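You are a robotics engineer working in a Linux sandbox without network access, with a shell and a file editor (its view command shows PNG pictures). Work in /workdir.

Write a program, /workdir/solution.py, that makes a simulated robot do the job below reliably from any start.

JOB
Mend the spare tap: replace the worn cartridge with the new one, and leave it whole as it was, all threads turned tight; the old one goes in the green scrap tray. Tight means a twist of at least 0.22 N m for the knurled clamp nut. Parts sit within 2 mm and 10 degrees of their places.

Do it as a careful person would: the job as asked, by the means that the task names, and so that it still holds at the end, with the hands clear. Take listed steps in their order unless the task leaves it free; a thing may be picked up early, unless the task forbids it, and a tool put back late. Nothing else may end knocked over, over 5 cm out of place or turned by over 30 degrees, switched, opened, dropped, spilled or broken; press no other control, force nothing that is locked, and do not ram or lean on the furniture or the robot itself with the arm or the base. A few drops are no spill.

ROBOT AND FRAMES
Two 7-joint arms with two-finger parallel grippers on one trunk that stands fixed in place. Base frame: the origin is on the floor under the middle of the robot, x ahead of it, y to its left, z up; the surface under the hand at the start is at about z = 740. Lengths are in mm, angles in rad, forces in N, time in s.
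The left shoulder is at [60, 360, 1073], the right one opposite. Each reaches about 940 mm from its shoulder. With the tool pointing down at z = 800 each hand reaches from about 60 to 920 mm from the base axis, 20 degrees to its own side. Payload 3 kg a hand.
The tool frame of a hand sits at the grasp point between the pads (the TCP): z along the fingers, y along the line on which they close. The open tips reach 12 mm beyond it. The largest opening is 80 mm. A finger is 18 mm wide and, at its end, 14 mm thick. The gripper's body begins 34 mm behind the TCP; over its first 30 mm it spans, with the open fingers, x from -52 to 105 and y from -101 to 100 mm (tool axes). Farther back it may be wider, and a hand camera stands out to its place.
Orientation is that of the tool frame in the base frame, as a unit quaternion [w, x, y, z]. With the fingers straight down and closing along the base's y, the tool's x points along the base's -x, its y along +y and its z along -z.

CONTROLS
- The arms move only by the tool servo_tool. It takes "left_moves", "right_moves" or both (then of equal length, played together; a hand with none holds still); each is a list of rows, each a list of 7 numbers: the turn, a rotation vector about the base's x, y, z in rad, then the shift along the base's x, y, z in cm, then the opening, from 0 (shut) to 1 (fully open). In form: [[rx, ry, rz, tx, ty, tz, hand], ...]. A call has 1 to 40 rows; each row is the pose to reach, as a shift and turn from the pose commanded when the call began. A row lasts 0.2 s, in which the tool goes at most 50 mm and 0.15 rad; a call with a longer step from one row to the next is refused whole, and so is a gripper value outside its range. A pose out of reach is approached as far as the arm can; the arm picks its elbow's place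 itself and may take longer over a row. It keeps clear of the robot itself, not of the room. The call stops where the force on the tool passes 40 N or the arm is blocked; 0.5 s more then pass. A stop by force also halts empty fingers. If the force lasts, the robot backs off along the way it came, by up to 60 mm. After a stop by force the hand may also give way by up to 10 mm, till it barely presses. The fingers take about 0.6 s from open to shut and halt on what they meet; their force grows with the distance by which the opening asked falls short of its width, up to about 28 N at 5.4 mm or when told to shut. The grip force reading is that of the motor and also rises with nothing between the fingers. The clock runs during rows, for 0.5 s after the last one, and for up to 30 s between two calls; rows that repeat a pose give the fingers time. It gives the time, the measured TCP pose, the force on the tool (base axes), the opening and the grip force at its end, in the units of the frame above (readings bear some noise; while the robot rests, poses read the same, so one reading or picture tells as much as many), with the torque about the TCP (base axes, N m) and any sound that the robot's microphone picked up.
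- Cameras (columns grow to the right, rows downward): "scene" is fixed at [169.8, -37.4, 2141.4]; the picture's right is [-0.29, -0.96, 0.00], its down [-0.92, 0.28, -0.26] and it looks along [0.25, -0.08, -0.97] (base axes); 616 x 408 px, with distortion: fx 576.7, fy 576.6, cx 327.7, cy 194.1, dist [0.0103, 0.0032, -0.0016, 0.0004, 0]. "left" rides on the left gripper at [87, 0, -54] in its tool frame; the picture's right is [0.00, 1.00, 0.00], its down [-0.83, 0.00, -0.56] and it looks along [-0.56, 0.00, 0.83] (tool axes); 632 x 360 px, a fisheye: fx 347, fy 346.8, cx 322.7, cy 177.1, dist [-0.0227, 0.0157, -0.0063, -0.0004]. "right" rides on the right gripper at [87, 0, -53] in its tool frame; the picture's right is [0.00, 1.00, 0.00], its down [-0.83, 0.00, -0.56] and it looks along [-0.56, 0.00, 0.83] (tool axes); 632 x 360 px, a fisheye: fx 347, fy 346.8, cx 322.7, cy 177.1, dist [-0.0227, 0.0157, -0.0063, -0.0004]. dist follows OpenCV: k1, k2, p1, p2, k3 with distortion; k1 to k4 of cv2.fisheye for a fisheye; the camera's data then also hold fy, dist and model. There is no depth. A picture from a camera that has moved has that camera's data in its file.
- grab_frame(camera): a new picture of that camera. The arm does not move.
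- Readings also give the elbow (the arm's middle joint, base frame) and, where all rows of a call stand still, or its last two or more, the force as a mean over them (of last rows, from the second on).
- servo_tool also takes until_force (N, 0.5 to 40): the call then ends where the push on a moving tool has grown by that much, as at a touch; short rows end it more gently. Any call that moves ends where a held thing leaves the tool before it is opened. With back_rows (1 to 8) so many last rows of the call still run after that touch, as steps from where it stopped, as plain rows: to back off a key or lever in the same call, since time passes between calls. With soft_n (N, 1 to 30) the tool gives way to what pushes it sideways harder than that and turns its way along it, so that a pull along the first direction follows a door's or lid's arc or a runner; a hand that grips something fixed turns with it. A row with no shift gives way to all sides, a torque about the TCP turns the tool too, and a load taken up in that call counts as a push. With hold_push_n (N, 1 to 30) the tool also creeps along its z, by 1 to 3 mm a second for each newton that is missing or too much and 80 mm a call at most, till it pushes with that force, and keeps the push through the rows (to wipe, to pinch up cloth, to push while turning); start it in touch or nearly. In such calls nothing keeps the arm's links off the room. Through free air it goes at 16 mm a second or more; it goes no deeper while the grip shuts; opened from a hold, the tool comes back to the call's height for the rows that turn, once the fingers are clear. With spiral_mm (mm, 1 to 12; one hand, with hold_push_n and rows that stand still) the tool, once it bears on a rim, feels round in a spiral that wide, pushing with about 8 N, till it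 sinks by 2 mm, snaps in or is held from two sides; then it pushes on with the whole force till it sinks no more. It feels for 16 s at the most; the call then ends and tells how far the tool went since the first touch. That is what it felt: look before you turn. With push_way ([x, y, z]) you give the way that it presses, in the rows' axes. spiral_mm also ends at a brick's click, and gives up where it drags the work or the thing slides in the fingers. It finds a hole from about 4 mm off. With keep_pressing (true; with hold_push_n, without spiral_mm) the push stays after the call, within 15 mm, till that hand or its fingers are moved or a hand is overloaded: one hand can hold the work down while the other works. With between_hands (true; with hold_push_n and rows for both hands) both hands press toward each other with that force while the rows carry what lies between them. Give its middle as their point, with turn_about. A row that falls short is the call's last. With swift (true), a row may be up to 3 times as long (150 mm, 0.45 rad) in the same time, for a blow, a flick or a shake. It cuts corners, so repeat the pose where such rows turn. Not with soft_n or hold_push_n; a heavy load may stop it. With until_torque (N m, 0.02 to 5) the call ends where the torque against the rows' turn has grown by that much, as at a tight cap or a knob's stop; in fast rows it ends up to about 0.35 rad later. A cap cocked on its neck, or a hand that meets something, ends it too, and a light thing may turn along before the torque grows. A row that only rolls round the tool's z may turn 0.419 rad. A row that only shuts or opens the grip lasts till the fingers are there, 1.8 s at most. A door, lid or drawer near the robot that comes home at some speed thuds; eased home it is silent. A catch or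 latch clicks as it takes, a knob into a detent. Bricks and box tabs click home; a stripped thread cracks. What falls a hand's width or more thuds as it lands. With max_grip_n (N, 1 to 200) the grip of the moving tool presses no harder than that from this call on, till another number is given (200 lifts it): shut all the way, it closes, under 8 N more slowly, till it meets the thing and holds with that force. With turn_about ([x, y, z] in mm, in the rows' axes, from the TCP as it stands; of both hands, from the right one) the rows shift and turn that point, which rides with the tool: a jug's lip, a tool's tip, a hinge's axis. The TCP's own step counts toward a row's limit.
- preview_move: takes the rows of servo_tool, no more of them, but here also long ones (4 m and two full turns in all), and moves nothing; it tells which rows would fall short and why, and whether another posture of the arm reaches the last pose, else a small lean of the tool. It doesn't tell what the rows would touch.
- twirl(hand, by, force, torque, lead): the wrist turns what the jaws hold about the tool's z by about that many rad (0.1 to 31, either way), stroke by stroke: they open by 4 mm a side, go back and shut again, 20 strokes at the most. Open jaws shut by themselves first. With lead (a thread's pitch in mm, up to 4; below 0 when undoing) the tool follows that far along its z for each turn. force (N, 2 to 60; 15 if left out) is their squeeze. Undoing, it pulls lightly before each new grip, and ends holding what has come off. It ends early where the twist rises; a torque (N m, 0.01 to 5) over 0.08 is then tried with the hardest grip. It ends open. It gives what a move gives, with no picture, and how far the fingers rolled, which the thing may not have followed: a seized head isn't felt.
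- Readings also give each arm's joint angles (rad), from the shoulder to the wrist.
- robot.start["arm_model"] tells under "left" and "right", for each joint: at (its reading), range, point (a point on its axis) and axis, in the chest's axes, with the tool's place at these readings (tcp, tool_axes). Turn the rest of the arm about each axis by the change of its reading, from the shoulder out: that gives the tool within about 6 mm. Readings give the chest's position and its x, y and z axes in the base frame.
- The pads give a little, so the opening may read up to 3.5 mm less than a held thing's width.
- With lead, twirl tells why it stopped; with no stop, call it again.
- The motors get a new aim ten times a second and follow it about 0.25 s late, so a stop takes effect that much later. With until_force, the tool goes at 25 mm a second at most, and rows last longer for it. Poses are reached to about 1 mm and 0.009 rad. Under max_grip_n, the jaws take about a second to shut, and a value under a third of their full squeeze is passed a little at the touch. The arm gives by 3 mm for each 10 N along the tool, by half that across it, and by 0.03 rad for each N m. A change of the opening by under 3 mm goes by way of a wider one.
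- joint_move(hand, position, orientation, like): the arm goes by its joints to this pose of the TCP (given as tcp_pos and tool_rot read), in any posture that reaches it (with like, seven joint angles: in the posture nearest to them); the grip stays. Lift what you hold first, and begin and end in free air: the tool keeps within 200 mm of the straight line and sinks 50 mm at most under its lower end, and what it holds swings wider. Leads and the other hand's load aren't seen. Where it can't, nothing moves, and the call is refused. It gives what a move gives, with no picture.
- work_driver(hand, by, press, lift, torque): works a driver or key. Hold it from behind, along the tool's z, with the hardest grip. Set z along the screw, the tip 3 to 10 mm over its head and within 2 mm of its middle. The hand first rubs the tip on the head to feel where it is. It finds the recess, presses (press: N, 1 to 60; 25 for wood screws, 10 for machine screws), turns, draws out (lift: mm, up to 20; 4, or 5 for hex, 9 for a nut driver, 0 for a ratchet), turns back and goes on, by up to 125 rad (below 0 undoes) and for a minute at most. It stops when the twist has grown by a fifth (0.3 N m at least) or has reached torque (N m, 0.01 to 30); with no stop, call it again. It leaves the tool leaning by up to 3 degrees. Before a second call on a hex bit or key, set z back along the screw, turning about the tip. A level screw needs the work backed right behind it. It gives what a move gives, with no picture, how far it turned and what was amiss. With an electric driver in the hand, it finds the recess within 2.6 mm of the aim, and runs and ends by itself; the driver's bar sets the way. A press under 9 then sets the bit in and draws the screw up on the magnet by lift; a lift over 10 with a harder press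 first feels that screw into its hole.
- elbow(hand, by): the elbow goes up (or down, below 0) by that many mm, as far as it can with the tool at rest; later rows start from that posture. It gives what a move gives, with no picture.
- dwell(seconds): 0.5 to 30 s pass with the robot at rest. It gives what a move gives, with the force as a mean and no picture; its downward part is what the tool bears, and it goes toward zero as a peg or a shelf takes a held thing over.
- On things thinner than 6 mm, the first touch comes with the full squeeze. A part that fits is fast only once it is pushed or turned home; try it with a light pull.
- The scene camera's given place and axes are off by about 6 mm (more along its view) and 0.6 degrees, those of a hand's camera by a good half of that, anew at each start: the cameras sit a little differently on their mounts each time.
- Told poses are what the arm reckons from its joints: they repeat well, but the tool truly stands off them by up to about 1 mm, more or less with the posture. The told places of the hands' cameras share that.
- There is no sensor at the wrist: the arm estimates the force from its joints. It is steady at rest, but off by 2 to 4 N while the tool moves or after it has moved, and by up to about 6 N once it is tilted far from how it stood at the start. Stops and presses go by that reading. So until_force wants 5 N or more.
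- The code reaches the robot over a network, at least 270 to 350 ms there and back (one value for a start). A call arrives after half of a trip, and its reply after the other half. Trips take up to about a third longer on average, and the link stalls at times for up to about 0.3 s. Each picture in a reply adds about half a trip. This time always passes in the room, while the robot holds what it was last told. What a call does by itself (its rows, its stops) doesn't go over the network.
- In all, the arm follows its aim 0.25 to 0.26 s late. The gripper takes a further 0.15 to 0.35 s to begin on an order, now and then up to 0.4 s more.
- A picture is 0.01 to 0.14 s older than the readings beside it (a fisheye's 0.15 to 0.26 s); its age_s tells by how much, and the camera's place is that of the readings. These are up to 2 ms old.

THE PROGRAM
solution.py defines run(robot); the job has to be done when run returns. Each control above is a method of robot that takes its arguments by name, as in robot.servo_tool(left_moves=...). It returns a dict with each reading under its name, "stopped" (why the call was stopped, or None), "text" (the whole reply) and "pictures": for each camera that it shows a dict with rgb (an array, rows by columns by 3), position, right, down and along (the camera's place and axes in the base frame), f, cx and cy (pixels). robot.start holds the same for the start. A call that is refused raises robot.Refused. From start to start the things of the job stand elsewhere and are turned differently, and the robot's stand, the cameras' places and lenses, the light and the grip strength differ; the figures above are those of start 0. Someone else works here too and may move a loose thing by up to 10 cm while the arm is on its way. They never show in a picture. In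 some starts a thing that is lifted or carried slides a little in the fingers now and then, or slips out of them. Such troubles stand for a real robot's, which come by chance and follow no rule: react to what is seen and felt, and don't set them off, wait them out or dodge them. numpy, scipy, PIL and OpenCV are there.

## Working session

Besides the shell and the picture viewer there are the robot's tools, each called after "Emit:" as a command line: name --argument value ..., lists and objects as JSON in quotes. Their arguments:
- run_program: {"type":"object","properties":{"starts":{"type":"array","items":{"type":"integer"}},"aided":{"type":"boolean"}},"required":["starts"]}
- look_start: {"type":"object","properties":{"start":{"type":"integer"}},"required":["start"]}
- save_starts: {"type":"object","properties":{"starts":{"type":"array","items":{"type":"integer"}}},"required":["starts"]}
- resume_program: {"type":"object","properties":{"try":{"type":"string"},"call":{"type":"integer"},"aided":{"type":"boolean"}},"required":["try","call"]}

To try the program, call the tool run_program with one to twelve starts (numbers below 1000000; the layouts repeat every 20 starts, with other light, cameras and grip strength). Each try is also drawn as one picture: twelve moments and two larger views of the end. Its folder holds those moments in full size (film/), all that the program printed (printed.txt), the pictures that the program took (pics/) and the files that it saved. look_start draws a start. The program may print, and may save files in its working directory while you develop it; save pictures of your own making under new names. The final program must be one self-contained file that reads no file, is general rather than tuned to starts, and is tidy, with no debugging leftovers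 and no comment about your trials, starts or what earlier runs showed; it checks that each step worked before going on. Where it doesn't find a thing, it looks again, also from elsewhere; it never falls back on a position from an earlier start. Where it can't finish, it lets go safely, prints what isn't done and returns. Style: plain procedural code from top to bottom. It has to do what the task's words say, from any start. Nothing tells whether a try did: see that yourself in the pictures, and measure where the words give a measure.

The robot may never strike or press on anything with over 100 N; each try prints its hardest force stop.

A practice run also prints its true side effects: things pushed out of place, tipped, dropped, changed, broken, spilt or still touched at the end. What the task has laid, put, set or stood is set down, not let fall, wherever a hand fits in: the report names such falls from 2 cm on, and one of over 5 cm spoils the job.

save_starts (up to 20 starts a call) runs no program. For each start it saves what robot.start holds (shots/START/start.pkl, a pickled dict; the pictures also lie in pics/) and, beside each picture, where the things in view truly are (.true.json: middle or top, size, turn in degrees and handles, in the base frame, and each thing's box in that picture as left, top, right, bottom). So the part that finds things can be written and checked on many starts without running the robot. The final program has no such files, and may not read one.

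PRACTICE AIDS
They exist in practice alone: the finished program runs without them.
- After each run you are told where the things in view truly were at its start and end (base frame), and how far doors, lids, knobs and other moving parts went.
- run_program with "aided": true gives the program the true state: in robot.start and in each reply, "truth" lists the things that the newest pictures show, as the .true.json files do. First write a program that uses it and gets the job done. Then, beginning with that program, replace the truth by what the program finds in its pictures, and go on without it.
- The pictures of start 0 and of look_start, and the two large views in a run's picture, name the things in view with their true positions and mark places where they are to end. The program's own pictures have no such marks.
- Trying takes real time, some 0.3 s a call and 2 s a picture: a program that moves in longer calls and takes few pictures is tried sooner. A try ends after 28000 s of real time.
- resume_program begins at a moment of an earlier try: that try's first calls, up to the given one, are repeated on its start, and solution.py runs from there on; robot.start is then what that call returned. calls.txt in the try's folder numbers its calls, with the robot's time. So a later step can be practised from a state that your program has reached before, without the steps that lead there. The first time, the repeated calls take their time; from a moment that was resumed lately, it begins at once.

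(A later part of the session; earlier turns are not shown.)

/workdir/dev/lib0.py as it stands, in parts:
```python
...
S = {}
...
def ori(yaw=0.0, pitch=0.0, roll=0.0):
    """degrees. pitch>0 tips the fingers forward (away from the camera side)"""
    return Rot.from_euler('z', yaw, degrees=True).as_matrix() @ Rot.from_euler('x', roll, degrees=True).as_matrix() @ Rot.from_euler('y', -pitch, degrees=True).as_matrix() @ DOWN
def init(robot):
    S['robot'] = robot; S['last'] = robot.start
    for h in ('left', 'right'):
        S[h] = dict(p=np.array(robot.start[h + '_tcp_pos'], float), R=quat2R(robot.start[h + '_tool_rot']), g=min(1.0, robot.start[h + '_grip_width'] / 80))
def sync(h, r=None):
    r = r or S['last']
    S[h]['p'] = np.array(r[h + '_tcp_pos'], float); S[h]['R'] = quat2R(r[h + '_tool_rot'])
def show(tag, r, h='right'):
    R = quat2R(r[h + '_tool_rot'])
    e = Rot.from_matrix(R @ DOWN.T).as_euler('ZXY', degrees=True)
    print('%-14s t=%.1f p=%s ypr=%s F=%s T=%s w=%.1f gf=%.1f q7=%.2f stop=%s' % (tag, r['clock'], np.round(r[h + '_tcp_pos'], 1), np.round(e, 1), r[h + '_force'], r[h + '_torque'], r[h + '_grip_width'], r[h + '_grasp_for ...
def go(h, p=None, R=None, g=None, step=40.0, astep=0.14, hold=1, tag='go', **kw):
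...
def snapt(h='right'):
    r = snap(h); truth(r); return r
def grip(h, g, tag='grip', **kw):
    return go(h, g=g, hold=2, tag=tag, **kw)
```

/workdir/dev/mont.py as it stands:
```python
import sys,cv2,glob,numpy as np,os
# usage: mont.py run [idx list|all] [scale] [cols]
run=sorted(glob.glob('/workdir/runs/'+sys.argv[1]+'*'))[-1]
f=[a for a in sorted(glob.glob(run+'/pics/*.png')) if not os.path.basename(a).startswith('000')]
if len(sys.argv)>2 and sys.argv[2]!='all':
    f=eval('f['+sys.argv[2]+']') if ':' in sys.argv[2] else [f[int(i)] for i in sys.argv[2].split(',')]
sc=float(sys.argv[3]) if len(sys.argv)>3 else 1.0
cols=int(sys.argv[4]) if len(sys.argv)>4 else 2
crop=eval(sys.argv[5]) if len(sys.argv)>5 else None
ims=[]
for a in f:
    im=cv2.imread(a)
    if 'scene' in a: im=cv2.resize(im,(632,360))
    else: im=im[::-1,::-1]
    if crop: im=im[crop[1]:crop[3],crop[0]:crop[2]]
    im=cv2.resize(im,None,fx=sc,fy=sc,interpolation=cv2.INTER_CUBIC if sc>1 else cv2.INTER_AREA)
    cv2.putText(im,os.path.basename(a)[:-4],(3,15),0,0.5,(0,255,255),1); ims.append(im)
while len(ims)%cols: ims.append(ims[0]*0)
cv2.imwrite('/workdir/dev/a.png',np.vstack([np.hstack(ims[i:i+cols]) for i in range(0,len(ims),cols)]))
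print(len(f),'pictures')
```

```bash
cd /workdir; ls runs; grep -v "^  " runs/004_start0/printed.txt; grep lever runs/004_start0/printed.txt; cat runs/004_start0/calls.txt | tail -5; python3 dev/mont.py 004 all 1.0
```

```text
002_start0
003_start0
004_start0
go             t=27.0 p=[589.4 -39.6 960.7] ypr=[ 0.1  0.1 -0.2] F=[-0.5, 1.5, -1.2] T=[-0.12, -0.11, 0.0] w=25.4 gf=28.0 q7=0.61 stop=None 
go             t=29.4 p=[589.6 -39.5 765.8] ypr=[ 0.1  0.1 -0.2] F=[-0.6, -0.3, -1.4] T=[-0.08, -0.05, 0.01] w=25.4 gf=28.5 q7=0.68 stop=None 
go             t=32.1 p=[590.4 -39.1 753.4] ypr=[0.1 0.1 0.2] F=[0.5, 1.1, -1.0] T=[-0.26, 0.11, 0.07] w=25.4 gf=27.8 q7=0.68 stop=stopped in row 9 (right hand): the force on the tool changed by as much as was asked; the commanded pose now lies on the row's line, as far along as the tool got 
grip           t=34.3 p=[590.4 -39.1 753.4] ypr=[0.1 0.1 0.2] F=[0.4, 1.2, -0.7] T=[-0.36, 0.06, 0.09] w=48.4 gf=0.2 q7=0.68 stop=None 
go             t=35.9 p=[589.5 -39.9 860.2] ypr=[0.1 0.1 0.1] F=[-0.7, 1.0, -0.2] T=[-0.22, -0.01, -0.09] w=48.4 gf=0.0 q7=0.64 stop=None 
go             t=38.0 p=[589.3 -39.6 979.8] ypr=[0.1 0.1 0.1] F=[0.6, 0.4, 0.1] T=[-0.14, 0.24, 0.03] w=80.0 gf=0.1 q7=0.60 stop=None 
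go             t=39.8 p=[ 559.6 -187.1  979.7] ypr=[0.1 0.1 0.1] F=[-0.4, 1.6, 0.3] T=[-0.32, -0.02, -0.05] w=80.0 gf=0.0 q7=0.34 stop=None 
go             t=41.6 p=[ 560.  -186.9  930.4] ypr=[0.1 0.  0.1] F=[-0.3, 0.2, -1.0] T=[-0.06, -0.12, 0.06] w=80.0 gf=0.0 q7=0.36 stop=None 
go             t=43.8 p=[ 561.  -186.4  873.5] ypr=[ 0.1  0.2 -0.5] F=[-4.6, 0.4, 16.7] T=[-0.22, -0.25, 0.06] w=80.0 gf=0.1 q7=0.38 stop=None 
grip           t=45.6 p=[ 561.  -186.5  873.5] ypr=[ 0.1  0.2 -0.5] F=[-3.4, -1.1, 15.5] T=[-0.02, -0.07, 0.1] w=56.8 gf=28.5 q7=0.38 stop=None 
go             t=47.7 p=[ 561.  -186.5  873.5] ypr=[ 0.1  0.2 -0.5] F=[-2.5, -0.5, 13.3] T=[-0.02, -0.13, 0.07] w=56.8 gf=27.8 q7=0.38 stop=None 
go             t=49.3 p=[ 560.6 -186.4  873.5] ypr=[ 0.1  0.2 -0.1] F=[0.4, 0.6, 6.3] T=[-0.03, -0.02, 0.0] w=56.8 gf=27.8 q7=0.38 stop=None 
go             t=51.0 p=[ 560.2 -186.5  875.5] ypr=[0.1 0.2 0.1] F=[2.0, 2.4, -1.1] T=[-0.18, -0.03, -0.07] w=56.8 gf=28.0 q7=0.38 stop=None 
go             t=53.2 p=[ 560.4 -187.   884.6] ypr=[0.2 0.2 0.2] F=[2.1, 4.1, -3.8] T=[-0.25, -0.05, -0.1] w=56.8 gf=27.9 q7=0.37 stop=None 
go             t=55.6 p=[ 560.4 -186.8  899. ] ypr=[0.1 0.3 0.2] F=[2.1, 3.2, -3.9] T=[-0.03, -0.04, -0.11] w=56.8 gf=28.1 q7=0.36 stop=None 
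go             t=60.4 p=[ 559.7 -187.3  949.9] ypr=[0.1 0.2 0.2] F=[0.6, 1.1, -2.3] T=[-0.22, 0.17, -0.05] w=56.8 gf=27.9 q7=0.35 stop=None 
    {'name': 'spare tap lever', 'centre': [557.0, -40.0, 753.0], 'size': [26.0, 93.0, 24.0], 'yaw': -90.0, 'tilt': 1, 'foot_top_z': [740.0, 765.0]}
    {'name': 'spare tap lever', 'centre': [557.0, -40.0, 752.0], 'size': [26.0, 93.0, 24.0], 'yaw': -90.0, 'tilt': 0, 'foot_top_z': [740.0, 764.0]}
    {'name': 'spare tap lever', 'centre': [557.0, -40.0, 752.0], 'size': [26.0, 93.0, 24.0], 'yaw': -90.0, 'tilt': 0, 'foot_top_z': [740.0, 764.0]}
    {'name': 'spare tap lever', 'centre': [557.0, -40.0, 752.0], 'size': [26.0, 93.0, 24.0], 'yaw': -90.0, 'tilt': 0, 'foot_top_z': [740.0, 764.0]}
    {'name': 'spare tap lever', 'centre': [557.0, -40.0, 752.0], 'size': [26.0, 93.0, 24.0], 'yaw': -90.0, 'tilt': 0, 'foot_top_z': [740.0, 764.0]}
    {'name': 'spare tap lever', 'centre': [557.0, -40.0, 752.0], 'size': [26.0, 93.0, 24.0], 'yaw': -90.0, 'tilt': 0, 'foot_top_z': [740.0, 764.0]}
32 51.0 s servo_tool
33 53.2 s servo_tool
34 55.6 s servo_tool
35 60.4 s servo_tool
36 60.7 s grab_frame
7 pictures
```

View /workdir/dev/a.png

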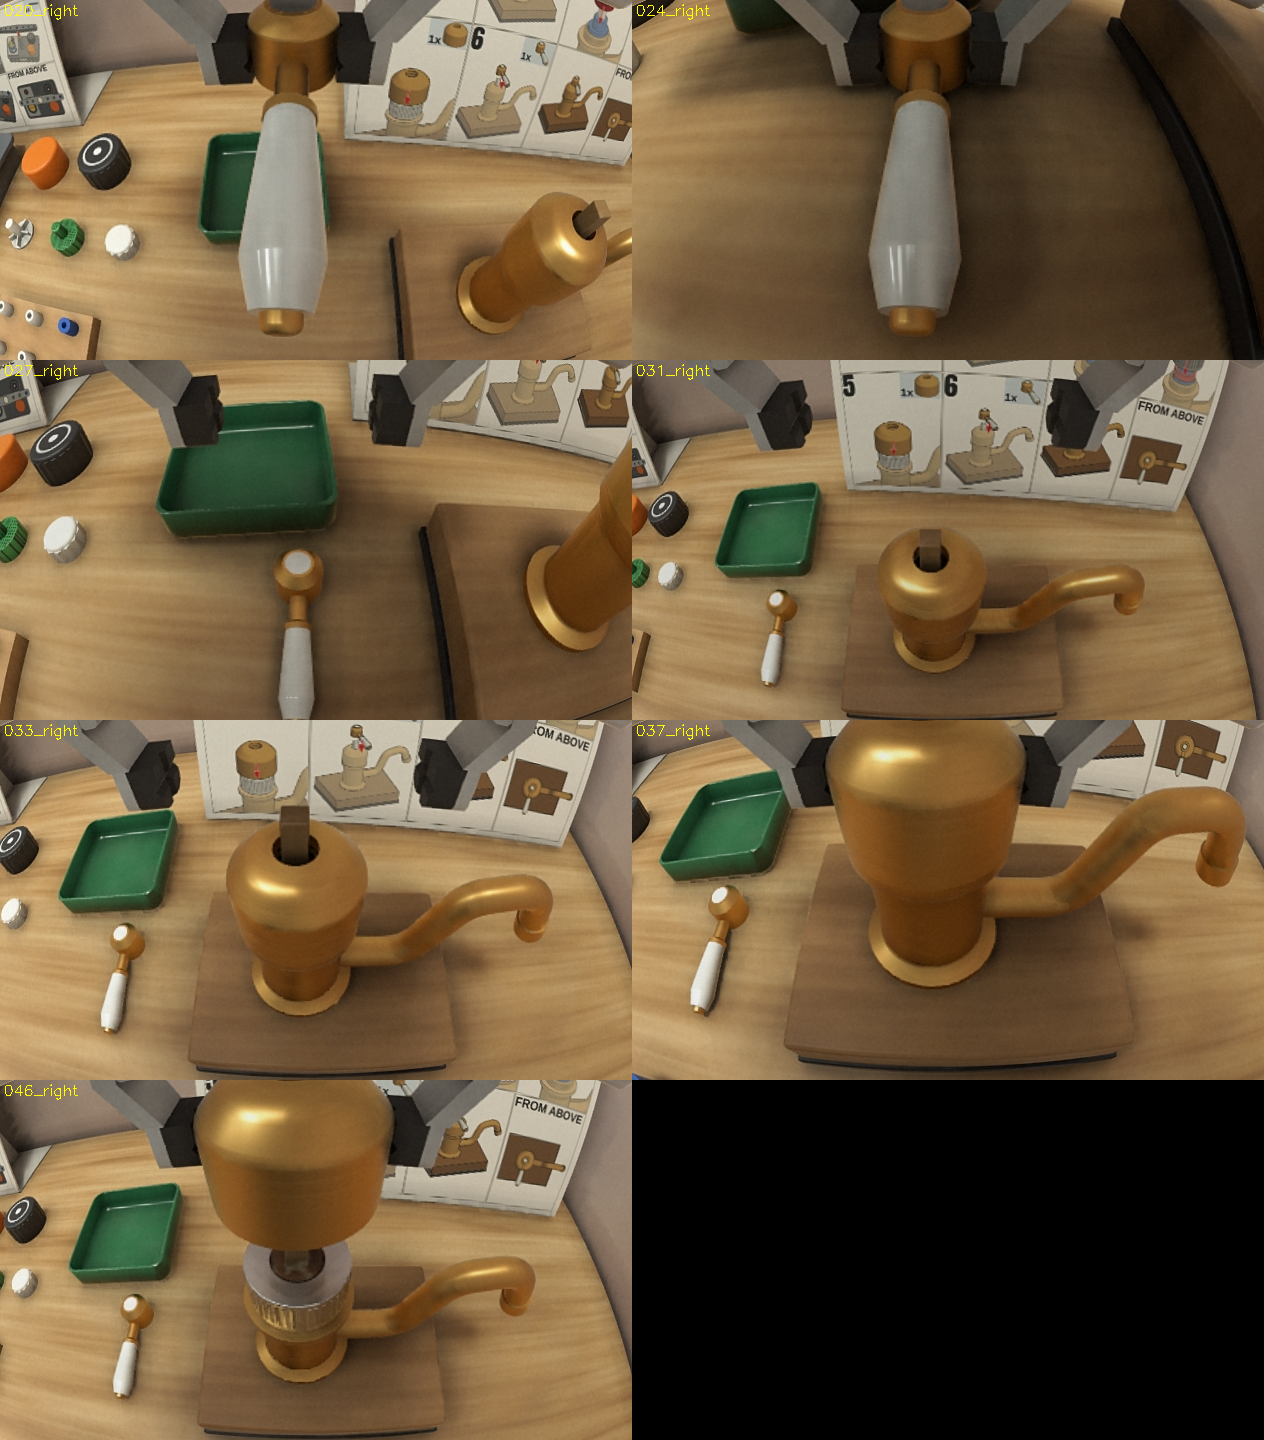

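```bash
cd /workdir; cat > dev/e4.py <<'EOF'
def run(robot):
    init(robot)
    h='right'; S[h]['g']=0; S[h]['R']=ori()
    T=np.array([560,-187,0.])
    go(h,[555,45,950])
    go(h,[555,45,775])
    go(h,[555,45,760],step=2,until_force=5)
    grip(h,1)
    go(h,[555,45,860])
    snapt()
    go(h,[555,45,960],g=1)
    go(h,T+[0,0,960])
    snapt()
    go(h,T+[0,0,915])
    snapt()
    go(h,T+[0,0,875.5],step=10,g=0.8)
    snapt()
    r=robot.twirl(hand=h,by=-3.0,force=28,lead=-1.5); S['last']=r; print(r['text']); sync(h); show('twirl',r)
    snapt()
    r=robot.twirl(hand=h,by=-20.0,force=28,lead=-1.5); S['last']=r; print(r['text']); sync(h); show('twirl',r)
    snapt()
EOF
cat dev/lib0.py dev/e4.py > solution.py
```

```text
(no output)
```

Emit:
resume_program --try "004_start0" --call 35 --aided true

```text
start 0: the program ran to its end; ended at 155 s after 17 calls; force stops 0; side effects: none; picture: runs/005_start0/film.png
truly, at the start (base frame, mm): new cartridge middle [442.0, -17.0, 779.0], turned 126.0 degrees; spare tap lever middle [526.0, -187.0, 902.0], turned -90.0 degrees; brass dome middle [560.0, -187.0, 869.0], turned -90.0 degrees; green scrap tray top [677.0, -4.0, 744.0], turned 94.0 degrees; spare tap body middle [560.0, -225.0, 808.0], turned -90.0 degrees; blue jet middle [525.0, 158.0, 757.0], turned -90.0 degrees; blue jet middle [485.0, 158.0, 757.0], turned -90.0 degrees; tap leaflet middle [789.0, -294.0, 888.0], turned -93.0 degrees; white jet middle [525.0, 203.0, 757.0], turned -90.0 degrees; white jet middle [485.0, 203.0, 757.0], turned -90.0 degrees; white jet middle [525.0, 248.0, 757.0], turned -90.0 degrees; white jet middle [485.0, 248.0, 757.0], turned -90.0 degrees; jet holder middle [505.0, 203.0, 747.0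], turned -90.0 degrees; knurled hub nut middle [615.0, 128.0, 749.0], turned -90.0 degrees; salt strainer middle [615.0, 198.0, 756.0], turned -90.0 degrees; salt cap middle [705.0, 178.0, 756.0], turned -90.0 degrees
truly, at the end (base frame, mm): new cartridge middle [442.0, -17.0, 779.0], turned 126.0 degrees; thrust ring middle [560.0, -187.0, 867.0], turned -90.0 degrees; spare tap lever middle [557.0, -40.0, 752.0], turned -90.0 degrees; knurled clamp nut middle [560.0, -187.0, 867.0], turned 152.0 degrees; brass dome middle [554.0, 45.0, 761.0], turned -90.0 degrees; worn cartridge middle [560.0, -187.0, 868.0], turned -90.0 degrees; green scrap tray top [677.0, -4.0, 744.0], turned 94.0 degrees; spare tap body middle [560.0, -225.0, 808.0], turned -90.0 degrees; tap leaflet middle [789.0, -294.0, 888.0], turned -93.0 degrees; green scrap tray middle [677.0, -4.0, 754.0], turned 94.0 degrees; knurled hub nut middle [615.0, 128.0, 749.0], turned -90.0 degrees; blue jet middle [525.0, 158.0, 757.0], turned -90.0 degrees; blue jet middle [485.0, 158.0, 757.0], turned -90.0 degrees; white jet middle [485.0, 248.0, 757.0], turned -90.0 degrees; white jet middle [525.0, 248.0, 757.0], turned -90.0 degrees; white jet middle [525.0, 203.0, 757.0], turned -90.0 degrees
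-225.0, 808.0], 'size': [220.0, 134.0, 137.0], 'yaw': -90.0, 'tilt': 0, 'foot_top_z': [740.0, 877.0]}
    {'name': 'green scrap tray', 'centre': [677.0, -4.0, 754.0], 'size': [110.0, 110.0, 28.0], 'yaw': 94.0, 'tilt': 0, 'foot_top_z': [740.0, 768.0]}
clock: 154.6
left_tcp_pos: [449.7, 349.5, 1146.9]
left_tool_rot: [0.001, 0.0, 1.0, 0.001]
left_force: [-1.0, 0.5, 0.3]
left_mean force: [-0.91, 0.59, 0.45]
left_torque: [-0.22, -0.17, -0.02]
left_grip_width: 80.0
left_grasp_force: 0.2
left_joint angles: [0.194, -0.539, -0.14, 2.4, -0.077, 1.276, 0.096]
left_elbow: [-28.0, 388.9, 1385.9]
right_tcp_pos: [560.6, -186.6, 879.3]
right_tool_rot: [0.005, 0.855, 0.519, 0.001]
right_force: [-1.2, 0.1, -0.4]
right_mean force: [-1.2, 0.24, -0.2]
right_torque: [-0.06, -0.23, -0.16]
right_grip_width: 74.2
right_grasp_force: 0.1
right_joint angles: [-0.489, 0.368, 0.806, 2.279, -0.459, 0.648, -3.576]
right_elbow: [236.1, -386.0, 1347.0]
chest position: [-0.1, -0.1, 1072.8]
chest axes: [[1.0, 0.0, 0.0], [0.0, 1.0, 0.0], [0.0, 0.0, 1.0]]
fingers rolled: -13.788
strokes: 5
twirl          t=154.6 p=[ 560.6 -186.6  879.3] ypr=[-117.5    0.5   -0.2] F=[-1.2, 0.1, -0.4] T=[-0.06, -0.23, -0.16] w=74.2 gf=0.1 q7=-3.58 stop=None 
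    {'name': 'new cartridge', 'centre': [442.0, -17.0, 779.0], 'size': [35.0, 35.0, 78.0], 'yaw': 126.0, 'tilt': 0, 'foot_top_z': [740.0, 818.0]}
    {'name': 'thrust ring', 'centre': [560.0, -187.0, 867.0], 'size': [34.0, 34.0, 9.0], 'yaw': -90.0, 'tilt': 0, 'foot_top_z': [863.0, 872.0]}
    {'name': 'spare tap lever', 'centre': [557.0, -40.0, 752.0], 'size': [26.0, 93.0, 24.0], 'yaw': -90.0, 'tilt': 0, 'foot_top_z': [740.0, 764.0]}
    {'name': 'knurled clamp nut', 'centre': [560.0, -187.0, 867.0], 'size': [49.0, 49.0, 26.0], 'yaw': 152.0, 'tilt': 0, 'foot_top_z': [854.0, 880.0]}
    {'name': 'brass dome', 'centre': [554.0, 45.0, 761.0], 'size': [57.0, 57.0, 43.0], 'yaw': -90.0, 'tilt': 0, 'foot_top_z': [740.0, 783.0]}
    {'name': 'worn cartridge', 'centre': [560.0, -187.0, 868.0], 'size': [35.0, 35.0, 78.0], 'yaw': -90.0, 'tilt': 0, 'foot_top_z': [829.0, 907.0]}
    {'name': 'green scrap tray', 'top': [677.0, -4.0, 744.0], 'size': [104.0, 104.0], 'yaw': 94.0}
    {'name': 'spare tap body', 'centre': [560.0, -225.0, 808.0], 'size': [220.0, 134.0, 137.0], 'yaw': -90.0, 'tilt': 0, 'foot_top_z': [740.0, 877.0]}
    {'name': 'green scrap tray', 'centre': [677.0, -4.0, 754.0], 'size': [110.0, 110.0, 28.0], 'yaw': 94.0, 'tilt': 0, 'foot_top_z': [740.0, 768.0]}
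```

```bash
cd /workdir; grep -v "^  \|^left\|^chest" runs/005_start0/printed.txt; grep "nut" runs/005_start0/printed.txt; cat runs/005_start0/calls.txt | tail -8; python3 dev/mont.py 005 all 1.0
```

```text
go             t=62.6 p=[555.1  46.2 950. ] ypr=[0.1 0.2 0.2] F=[0.0, 0.5, -1.1] T=[-0.17, -0.13, 0.0] w=56.8 gf=27.9 q7=0.77 stop=None 
go             t=64.6 p=[555.2  45.  775.3] ypr=[0.1 0.2 0.2] F=[-1.5, 0.5, -2.3] T=[-0.04, -0.01, -0.08] w=56.8 gf=27.8 q7=0.82 stop=None 
go             t=66.6 p=[555.3  45.4 766.8] ypr=[0.1 0.2 0.2] F=[-1.2, 0.1, -0.3] T=[-0.11, -0.24, 0.08] w=56.8 gf=27.8 q7=0.83 stop=stopped in row 6 (right hand): the force on the tool changed by as much as was asked; the commanded pose now lies on the row's line, as far along as the tool got 
grip           t=68.4 p=[555.3  45.4 766.8] ypr=[0.1 0.2 0.2] F=[-1.5, 0.2, 0.0] T=[-0.21, -0.27, 0.05] w=79.6 gf=0.0 q7=0.83 stop=None 
go             t=70.0 p=[554.7  44.8 859.9] ypr=[0.1 0.2 0.2] F=[-0.3, 0.6, 0.4] T=[-0.18, 0.0, 0.03] w=79.6 gf=0.1 q7=0.79 stop=None 
go             t=72.1 p=[555.  45. 960.] ypr=[0.1 0.2 0.1] F=[-0.9, 2.0, -1.0] T=[-0.23, -0.09, -0.08] w=79.6 gf=0.0 q7=0.76 stop=None 
go             t=74.3 p=[ 560.  -187.2  959.9] ypr=[0.1 0.2 0.1] F=[-0.7, -0.2, -1.4] T=[-0.17, 0.02, -0.06] w=79.6 gf=0.0 q7=0.34 stop=None 
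go             t=76.1 p=[ 560.4 -187.   914.9] ypr=[0.1 0.2 0.2] F=[-1.4, 1.7, 0.0] T=[-0.39, -0.15, 0.04] w=79.6 gf=0.1 q7=0.36 stop=None 
go             t=78.4 p=[ 560.2 -186.9  875.3] ypr=[0.1 0.2 0.1] F=[-0.4, -0.1, -0.3] T=[0.0, -0.04, 0.1] w=63.6 gf=0.1 q7=0.37 stop=None 
clock: 90.1
right_tcp_pos: [561.5, -186.9, 876.0]
right_tool_rot: [-0.005, 0.998, -0.069, -0.005]
right_force: [-1.3, -0.1, -0.5]
right_mean force: [-1.57, 0.15, -0.53]
right_torque: [-0.18, -0.06, 0.12]
right_grip_width: 74.2
right_grasp_force: 0.1
right_joint angles: [-0.271, 0.316, 0.586, 2.283, -0.281, 0.616, -2.478]
right_elbow: [230.0, -360.1, 1351.9]
fingers rolled: -3.002
strokes: 2
twirl          t=90.1 p=[ 561.5 -186.9  876. ] ypr=[172.1  -0.5  -0.6] F=[-1.3, -0.1, -0.5] T=[-0.18, -0.06, 0.12] w=74.2 gf=0.1 q7=-2.48 stop=None 
clock: 154.6
right_tcp_pos: [560.6, -186.6, 879.3]
right_tool_rot: [0.005, 0.855, 0.519, 0.001]
right_force: [-1.2, 0.1, -0.4]
right_mean force: [-1.2, 0.24, -0.2]
right_torque: [-0.06, -0.23, -0.16]
right_grip_width: 74.2
right_grasp_force: 0.1
right_joint angles: [-0.489, 0.368, 0.806, 2.279, -0.459, 0.648, -3.576]
right_elbow: [236.1, -386.0, 1347.0]
fingers rolled: -13.788
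strokes: 5
twirl          t=154.6 p=[ 560.6 -186.6  879.3] ypr=[-117.5    0.5   -0.2] F=[-1.2, 0.1, -0.4] T=[-0.06, -0.23, -0.16] w=74.2 gf=0.1 q7=-3.58 stop=None 
    {'name': 'knurled clamp nut', 'centre': [560.0, -187.0, 863.0], 'size': [49.0, 49.0, 26.0], 'yaw': -90.0, 'tilt': 0, 'foot_top_z': [850.0, 876.0]}
    {'name': 'knurled clamp nut', 'centre': [560.0, -187.0, 863.0], 'size': [49.0, 49.0, 26.0], 'yaw': -90.0, 'tilt': 0, 'foot_top_z': [850.0, 876.0]}
    {'name': 'knurled clamp nut', 'centre': [560.0, -187.0, 863.0], 'size': [49.0, 49.0, 26.0], 'yaw': -90.0, 'tilt': 0, 'foot_top_z': [850.0, 876.0]}
    {'name': 'knurled clamp nut', 'centre': [560.0, -187.0, 863.0], 'size': [49.0, 49.0, 26.0], 'yaw': -90.0, 'tilt': 0, 'foot_top_z': [850.0, 876.0]}
    {'name': 'knurled clamp nut', 'centre': [560.0, -187.0, 864.0], 'size': [49.0, 49.0, 26.0], 'yaw': 82.0, 'tilt': 0, 'foot_top_z': [851.0, 877.0]}
    {'name': 'knurled clamp nut', 'centre': [560.0, -187.0, 867.0], 'size': [49.0, 49.0, 26.0], 'yaw': 152.0, 'tilt': 0, 'foot_top_z': [854.0, 880.0]}
45 76.1 s servo_tool
46 76.4 s grab_frame
47 78.4 s servo_tool
48 78.7 s grab_frame
49 90.1 s twirl
50 90.4 s grab_frame
51 154.6 s twirl
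52 154.9 s grab_frame
6 pictures
```

View /workdir/dev/a.png

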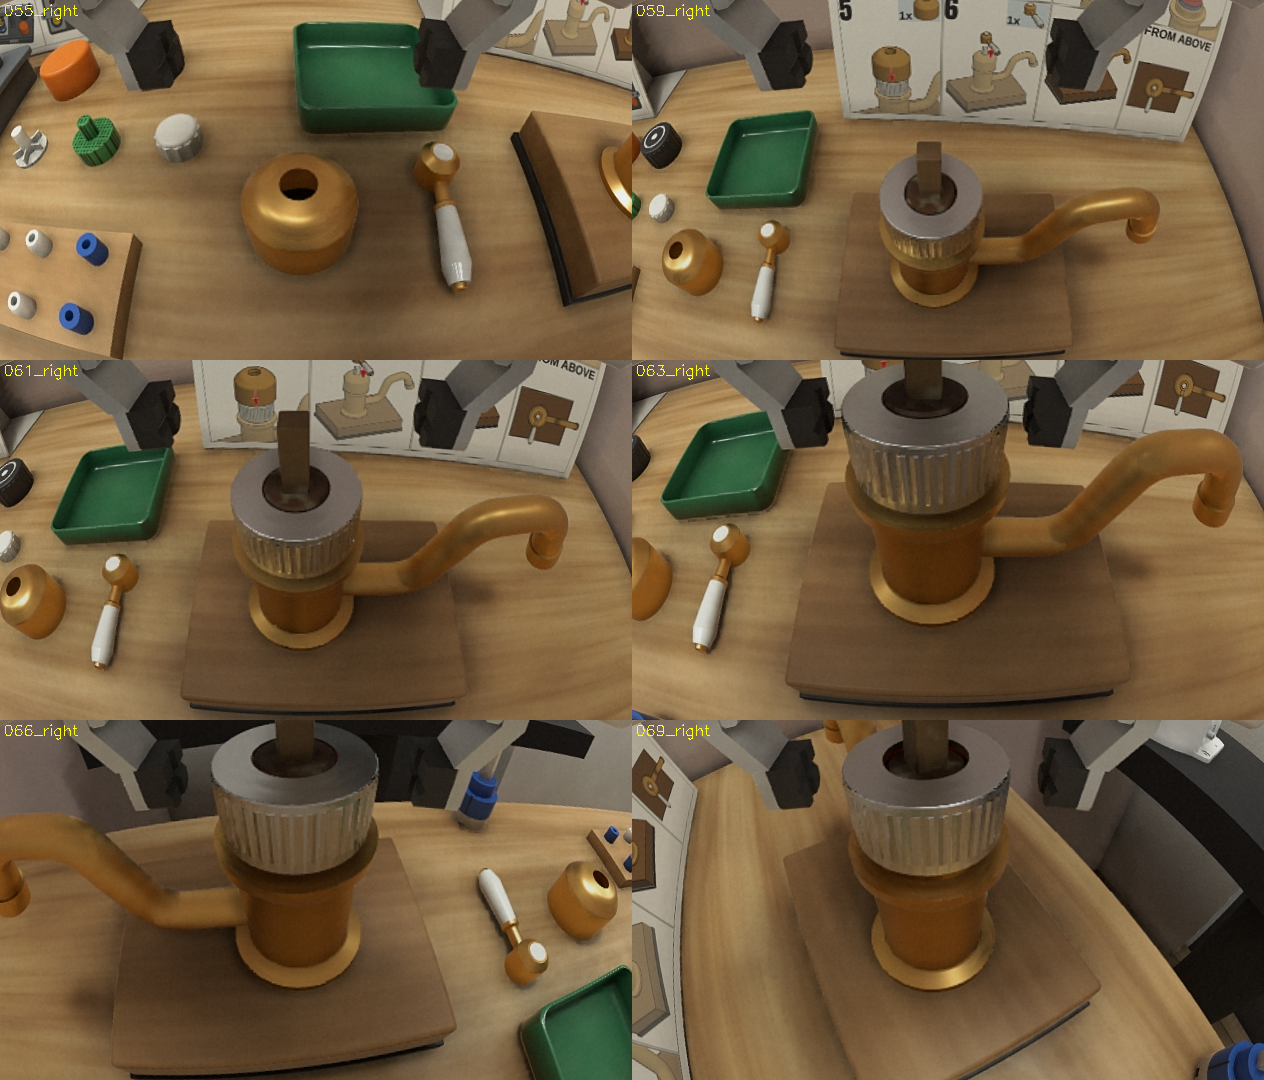

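```bash
cd /workdir; cat > dev/e5.py <<'EOF'
def run(robot):
    init(robot)
    h='right'
    T=np.array([560,-187,0.])
    for k in range(3):
        r=robot.twirl(hand=h,by=-20.0,force=28,lead=-1.5); S['last']=r; print(r['text'][-200:]); sync(h); show('twirl',r)
        snapt()
        if r['right_grip_width']<55: break
    S[h]['g']=0
    go(h,S[h]['p']+[0,0,70],step=10)
    snapt()
    go(h,R=ori(S[h]['R'] is None or 0) if False else ori(170))
    print(S['last']['text'][-300:])
EOF
cat dev/lib0.py dev/e5.py > solution.py
```

```text
(no output)
```

Emit:
resume_program --try "005_start0" --call 51 --aided true

```text
start 0: the program ran to its end; ended at 193 s after 5 calls; force stops 0; side effects: tp nut is still touched; picture: runs/006_start0/film.png
truly, at the start (base frame, mm): new cartridge middle [442.0, -17.0, 779.0], turned 126.0 degrees; spare tap lever middle [526.0, -187.0, 902.0], turned -90.0 degrees; brass dome middle [560.0, -187.0, 869.0], turned -90.0 degrees; green scrap tray top [677.0, -4.0, 744.0], turned 94.0 degrees; spare tap body middle [560.0, -225.0, 808.0], turned -90.0 degrees; blue jet middle [525.0, 158.0, 757.0], turned -90.0 degrees; blue jet middle [485.0, 158.0, 757.0], turned -90.0 degrees; tap leaflet middle [789.0, -294.0, 888.0], turned -93.0 degrees; white jet middle [525.0, 203.0, 757.0], turned -90.0 degrees; white jet middle [485.0, 203.0, 757.0], turned -90.0 degrees; white jet middle [525.0, 248.0, 757.0], turned -90.0 degrees; white jet middle [485.0, 248.0, 757.0], turned -90.0 degrees; jet holder middle [505.0, 203.0, 747.0], turned -90.0 degrees; knurled hub nut middle [615.0, 128.0, 749.0], turned -90.0 degrees; salt strainer middle [615.0, 198.0, 756.0], turned -90.0 degrees; salt cap middle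 [705.0, 178.0, 756.0], turned -90.0 degrees
truly, at the end (base frame, mm): new cartridge middle [442.0, -17.0, 779.0], turned 126.0 degrees; thrust ring middle [560.0, -187.0, 867.0], turned -90.0 degrees; spare tap lever middle [557.0, -40.0, 752.0], turned -90.0 degrees; knurled clamp nut middle [560.0, -187.0, 943.0], turned 80.0 degrees; brass dome middle [554.0, 45.0, 761.0], turned -90.0 degrees; worn cartridge middle [560.0, -187.0, 868.0], turned -90.0 degrees; green scrap tray top [677.0, -4.0, 744.0], turned 94.0 degrees; spare tap body middle [560.0, -225.0, 808.0], turned -90.0 degrees; tap leaflet middle [789.0, -294.0, 888.0], turned -93.0 degrees; green scrap tray middle [677.0, -4.0, 754.0], turned 94.0 degrees; knurled hub nut middle [615.0, 128.0, 749.0], turned -90.0 degrees; blue jet middle [525.0, 158.0, 757.0], turned -90.0 degrees; white jet middle [485.0, 248.0, 757.0], turned -90.0 degrees; blue jet middle [485.0, 158.0, 757.0], turned -90.0 degrees; white jet middle [525.0, 248.0, 757.0], turned -90.0 degrees; white jet middle [485.0, 203.0, 757.0], turned -90.0 degrees
0, 57.0, 43.0], 'yaw': -90.0, 'tilt': 0, 'foot_top_z': [740.0, 783.0]}
    {'name': 'worn cartridge', 'centre': [560.0, -187.0, 868.0], 'size': [35.0, 35.0, 78.0], 'yaw': -90.0, 'tilt': 0, 'foot_top_z': [829.0, 907.0]}
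    {'name': 'green scrap tray', 'top': [677.0, -4.0, 744.0], 'size': [104.0, 104.0], 'yaw': 94.0}
    {'name': 'spare tap body', 'centre': [560.0, -225.0, 808.0], 'size': [220.0, 134.0, 137.0], 'yaw': -90.0, 'tilt': 0, 'foot_top_z': [740.0, 877.0]}
    {'name': 'green scrap tray', 'centre': [677.0, -4.0, 754.0], 'size': [110.0, 110.0, 28.0], 'yaw': 94.0, 'tilt': 0, 'foot_top_z': [740.0, 768.0]}
go             t=189.6 p=[ 559.9 -187.1  955.7] ypr=[-117.3    0.4   -0.2] F=[-0.3, -0.1, -2.5] T=[0.02, -0.17, 0.07] w=49.2 gf=28.0 q7=-3.64 stop=None 
    {'name': 'new cartridge', 'centre': [442.0, -17.0, 779.0], 'size': [35.0, 35.0, 78.0], 'yaw': 126.0, 'tilt': 0, 'foot_top_z': [740.0, 818.0]}
    {'name': 'thrust ring', 'centre': [560.0, -187.0, 867.0], 'size': [34.0, 34.0, 9.0], 'yaw': -90.0, 'tilt': 0, 'foot_top_z': [863.0, 872.0]}
    {'name': 'spare tap lever', 'centre': [557.0, -40.0, 752.0], 'size': [26.0, 93.0, 24.0], 'yaw': -90.0, 'tilt': 0, 'foot_top_z': [740.0, 764.0]}
    {'name': 'knurled clamp nut', 'centre': [560.0, -187.0, 943.0], 'size': [49.0, 49.0, 26.0], 'yaw': 152.0, 'tilt': 1, 'foot_top_z': [930.0, 956.0]}
    {'name': 'brass dome', 'centre': [554.0, 45.0, 761.0], 'size': [57.0, 57.0, 43.0], 'yaw': -90.0, 'tilt': 0, 'foot_top_z': [740.0, 783.0]}
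    {'name': 'worn cartridge', 'centre': [560.0, -187.0, 868.0], 'size': [35.0, 35.0, 78.0], 'yaw': -90.0, 'tilt': 0, 'foot_top_z': [829.0, 907.0]}
    {'name': 'green scrap tray', 'top': [677.0, -4.0, 744.0], 'size': [104.0, 104.0], 'yaw': 94.0}
    {'name': 'spare tap body', 'centre': [560.0, -225.0, 808.0], 'size': [220.0, 134.0, 137.0], 'yaw': -90.0, 'tilt': 0, 'foot_top_z': [740.0, 877.0]}
    {'name': 'green scrap tray', 'centre': [677.0, -4.0, 754.0], 'size': [110.0, 110.0, 28.0], 'yaw': 94.0, 'tilt': 0, 'foot_top_z': [740.0, 768.0]}
go             t=193.0 p=[ 560.4 -186.9  955.9] ypr=[170.2  -0.3  -0. ] F=[-1.0, 0.9, -2.0] T=[-0.14, -0.08, -0.1] w=49.2 gf=27.8 q7=-2.48 stop=None 
_grasp_force: 27.8
right_joint angles: [-0.67, 0.187, 1.011, 2.264, -0.218, 0.787, -2.485]
right_elbow: [183.2, -368.0, 1375.0]
right joints allow a turn about the tool's z of: [4.538, -1.571]
chest position: [-0.2, -0.1, 1072.8]
chest axes: [[1.0, 0.0, 0.0001], [0.0, 1.0, 0.0], [-0.0001, 0.0, 1.0]]
```

```bash
cd /workdir; grep -v "^  \|^left\|^chest" runs/006_start0/printed.txt; grep "nut" runs/006_start0/printed.txt; cat runs/006_start0/calls.txt | tail -6; python3 dev/mont.py 006 all 1.4
```

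```text
.0, 1350.0]
fingers rolled: -6.283
strokes: 3
stopped: it has come off its thread and is still held
twirl          t=186.7 p=[ 560.  -186.5  884.7] ypr=[-117.3    0.5   -0.3] F=[-1.2, 0.1, -1.3] T=[-0.14, -0.14, -0.09] w=49.2 gf=27.9 q7=-3.60 stop=it has come off its thread and is still held 
go             t=189.6 p=[ 559.9 -187.1  955.7] ypr=[-117.3    0.4   -0.2] F=[-0.3, -0.1, -2.5] T=[0.02, -0.17, 0.07] w=49.2 gf=28.0 q7=-3.64 stop=None 
go             t=193.0 p=[ 560.4 -186.9  955.9] ypr=[170.2  -0.3  -0. ] F=[-1.0, 0.9, -2.0] T=[-0.14, -0.08, -0.1] w=49.2 gf=27.8 q7=-2.48 stop=None 
_grasp_force: 27.8
right_joint angles: [-0.67, 0.187, 1.011, 2.264, -0.218, 0.787, -2.485]
right_elbow: [183.2, -368.0, 1375.0]
right joints allow a turn about the tool's z of: [4.538, -1.571]
    {'name': 'knurled clamp nut', 'centre': [559.0, -187.0, 872.0], 'size': [49.0, 49.0, 26.0], 'yaw': 152.0, 'tilt': 1, 'foot_top_z': [859.0, 885.0]}
    {'name': 'knurled clamp nut', 'centre': [560.0, -187.0, 943.0], 'size': [49.0, 49.0, 26.0], 'yaw': 152.0, 'tilt': 1, 'foot_top_z': [930.0, 956.0]}
51 154.6 s twirl
52 186.7 s twirl
53 187.0 s grab_frame
54 189.6 s servo_tool
55 189.8 s grab_frame
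56 193.0 s servo_tool
2 pictures
```

View /workdir/dev/a.png

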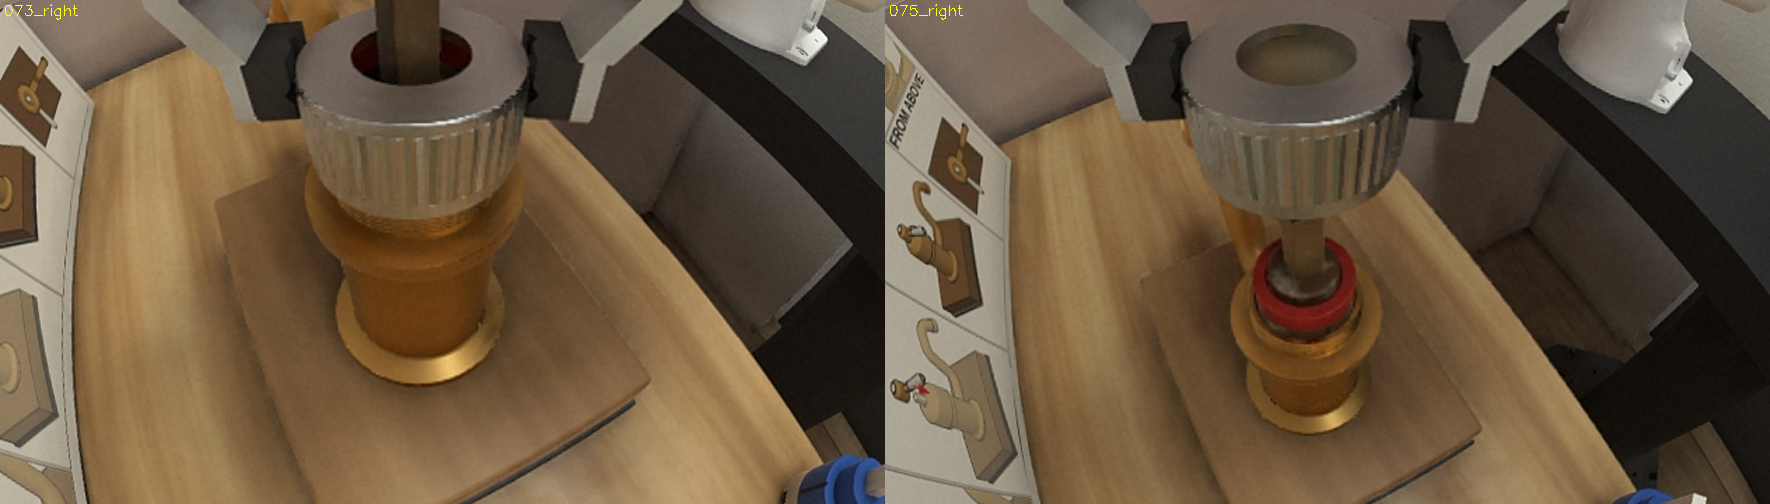

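```bash
cd /workdir; cat > dev/cam.py <<'EOF'
import numpy as np, cv2, json
def load(path):
    c=json.load(open(path[:-4]+'.json')); c['rgb']=cv2.imread(path)[:,:,::-1].copy()
    for k in ('position','right','down','along','dist'): c[k]=np.array(c[k],float)
    return c
def project(c,P):
    P=np.asarray(P,float); d=P-c['position']
    x,y,z=d@c['right'],d@c['down'],d@c['along']; k=c['dist']
    if c['model']=='fisheye':
        r=np.hypot(x,y)+1e-9; t=np.arctan2(r,z); t2=t*t
        s=t*(1+t2*(k[0]+t2*(k[1]+t2*(k[2]+t2*k[3]))))/r; u,v=x*s,y*s
        bad=t>1.25
    else:
        bad=z<1; z=np.maximum(z,1); a,b=x/z,y/z; r2=a*a+b*b; m=1+r2*(k[0]+r2*(k[1]+r2*k[4]))
        u=a*m+2*k[2]*a*b+k[3]*(r2+2*a*a); v=b*m+k[2]*(r2+2*b*b)+2*k[3]*a*b; bad|=r2>1
    uv=np.stack([c['f']*u+c['cx'],c['fy']*v+c['cy']],-1); uv[bad]=-1e4
    return uv
def ortho(c,z,x0,x1,y0,y1,res=1.0):
    X,Y=np.meshgrid(np.arange(x1,x0,-res),np.arange(y1,y0,-res),indexing='ij')
    uv=project(c,np.stack([X,Y,np.full_like(X,z,dtype=float)],-1)).astype(np.float32)
    return cv2.remap(c['rgb'],uv[...,0],uv[...,1],cv2.INTER_CUBIC)
EOF
python3 -c "
import sys; sys.path.insert(0,'dev')
from cam import *
ims=[]
for i in (0,3,5,13,16,17,2,15,12):
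    c=load(f'shots/{i}/pics/000_scene.png')
    T={t['name']:t for f in ('scene','left','right') for t in json.load(open(f'shots/{i}/pics/000_{f}.true.json'))['things']}
    tx,ty,_=T['brass dome']['centre']
    im=ortho(c,740,tx-200,tx+420,ty-450,ty+450,1.5)[:,:,::-1].copy()
    for x in range(-200,420,100): cv2.line(im,(0,int((420-x)/1.5)),(600,int((420-x)/1.5)),(0,255,255) if x==0 else (255,255,0),1)
    for y in range(-400,450,100): cv2.line(im,(int((450-y)/1.5),0),(int((450-y)/1.5),500),(0,255,255) if y==0 else (255,255,0),1)
    cv2.putText(im,f'{i} {tx} {ty}',(5,20),0,0.6,(0,0,255),2)
    ims.append(im)
cv2.imwrite('dev/a.png',np.vstack([np.hstack(ims[k:k+3]) for k in (0,3,6)]))
"
```

```text
(no output)
```

View /workdir/dev/a.png

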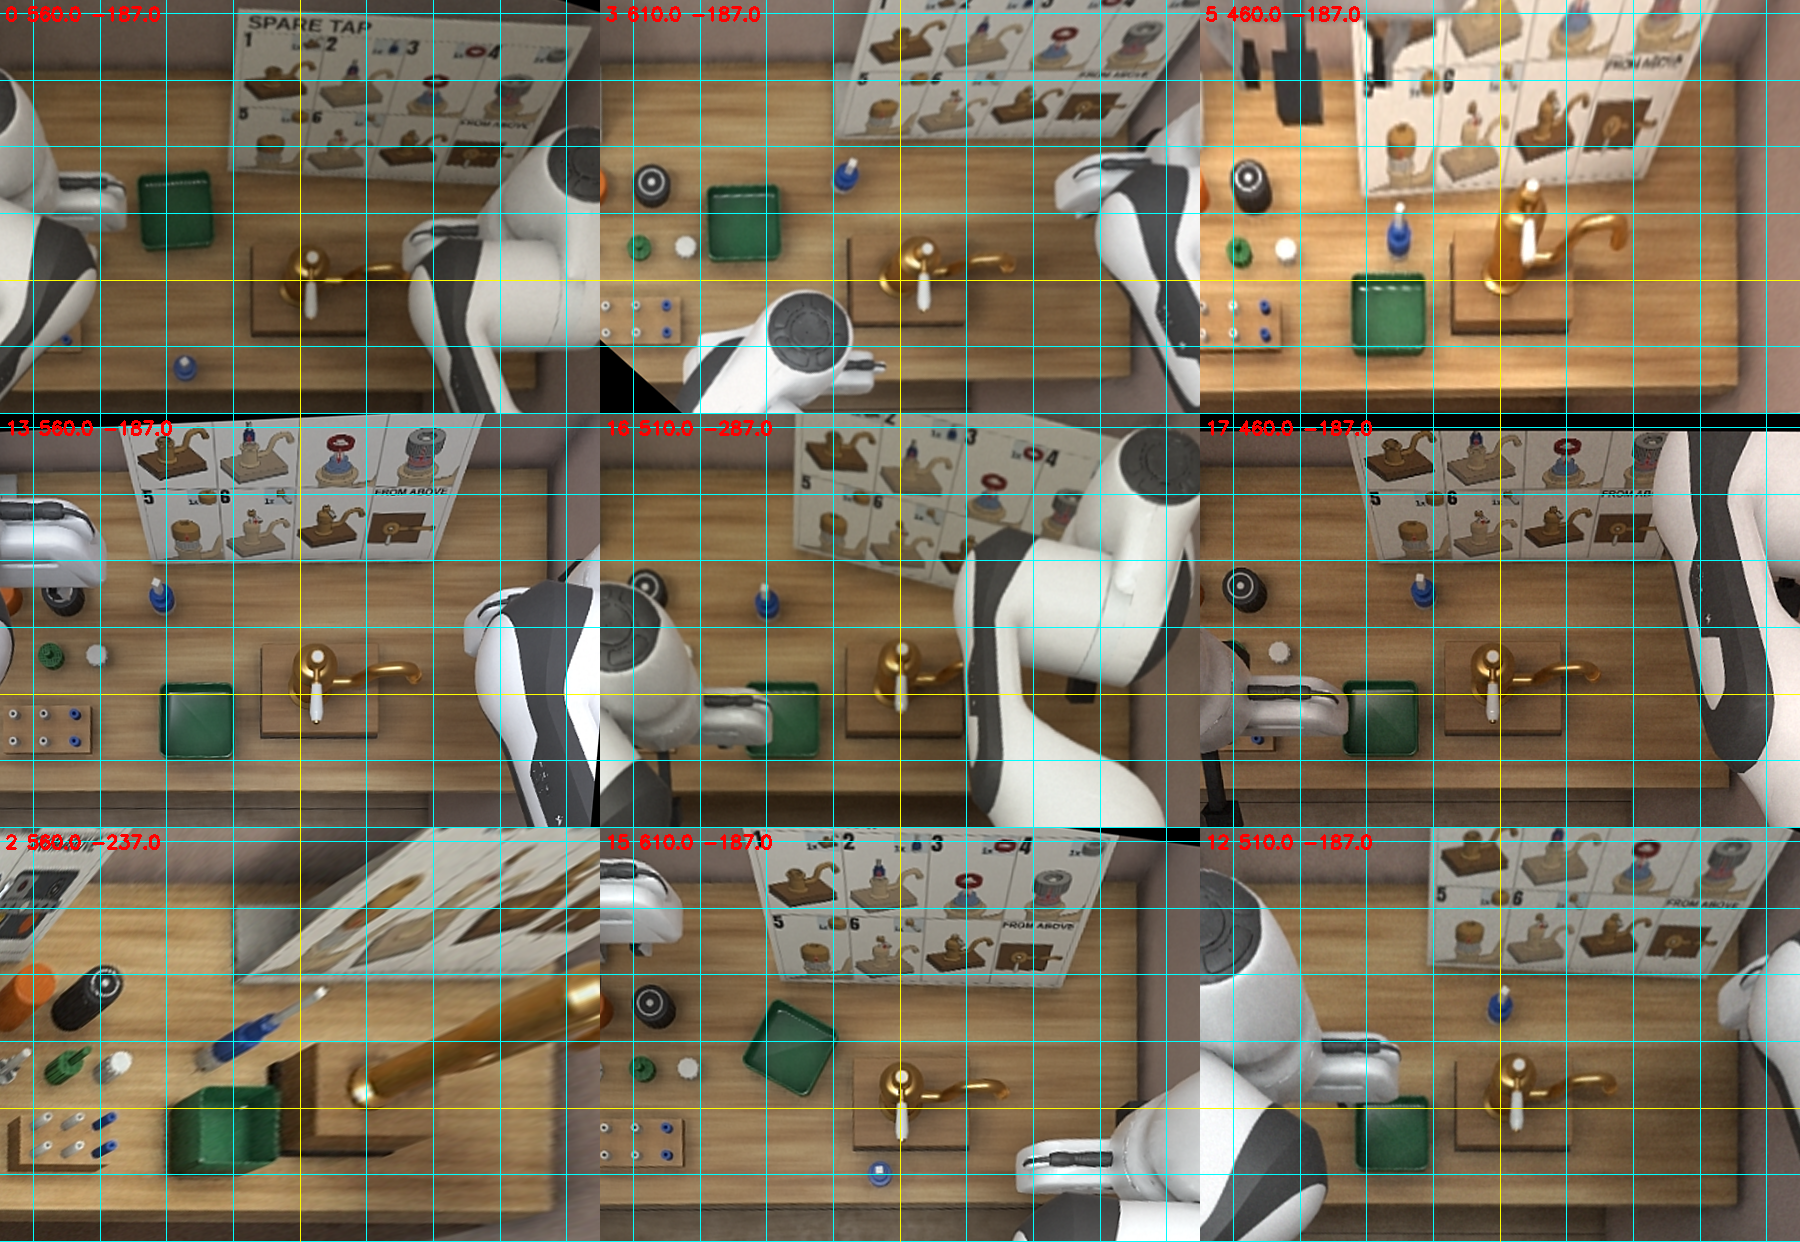

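```bash
cd /workdir; cat > dev/e6.py <<'EOF'
def run(robot):
    init(robot)
    h='right'; S[h]['g']=0
    T=np.array([560,-187,0.])
    go(h,R=ori(90)); go(h,R=ori(0))
    go(h,[455,-345,955])
    go(h,[455,-345,775])
    go(h,[455,-345,755],step=2,until_force=5)
    grip(h,0.85)
    go(h,[455,-345,860]); snapt()
    go(h,[455,-345,950]); go(h,T+[0,0,950]); snapt()
    go(h,T+[0,0,910],g=0.6); snapt()
    go(h,T+[0,0,874.5],step=10); snapt()
    grip(h,0); snapt()
    go(h,T+[0,0,950],step=10); snapt()
    go(h,[490,-410,950]); go(h,[490,-410,765]); go(h,[490,-410,745],step=2,until_force=5); snapt()
    grip(h,0.6); go(h,[490,-410,850]); snapt()
    go(h,[490,-410,950]); go(h,T+[0,0,950]); snapt()
    go(h,T+[0,0,895],g=0.4); snapt()
    grip(h,0); snapt()
    go(h,T+[0,0,900],step=2);go(h,T+[0,0,910],step=3);go(h,T+[0,0,960],step=10); snapt()
    go(h,T+[0,0,1000]); snapt()
EOF
cat dev/lib0.py dev/e6.py > solution.py
```

```text
(no output)
```

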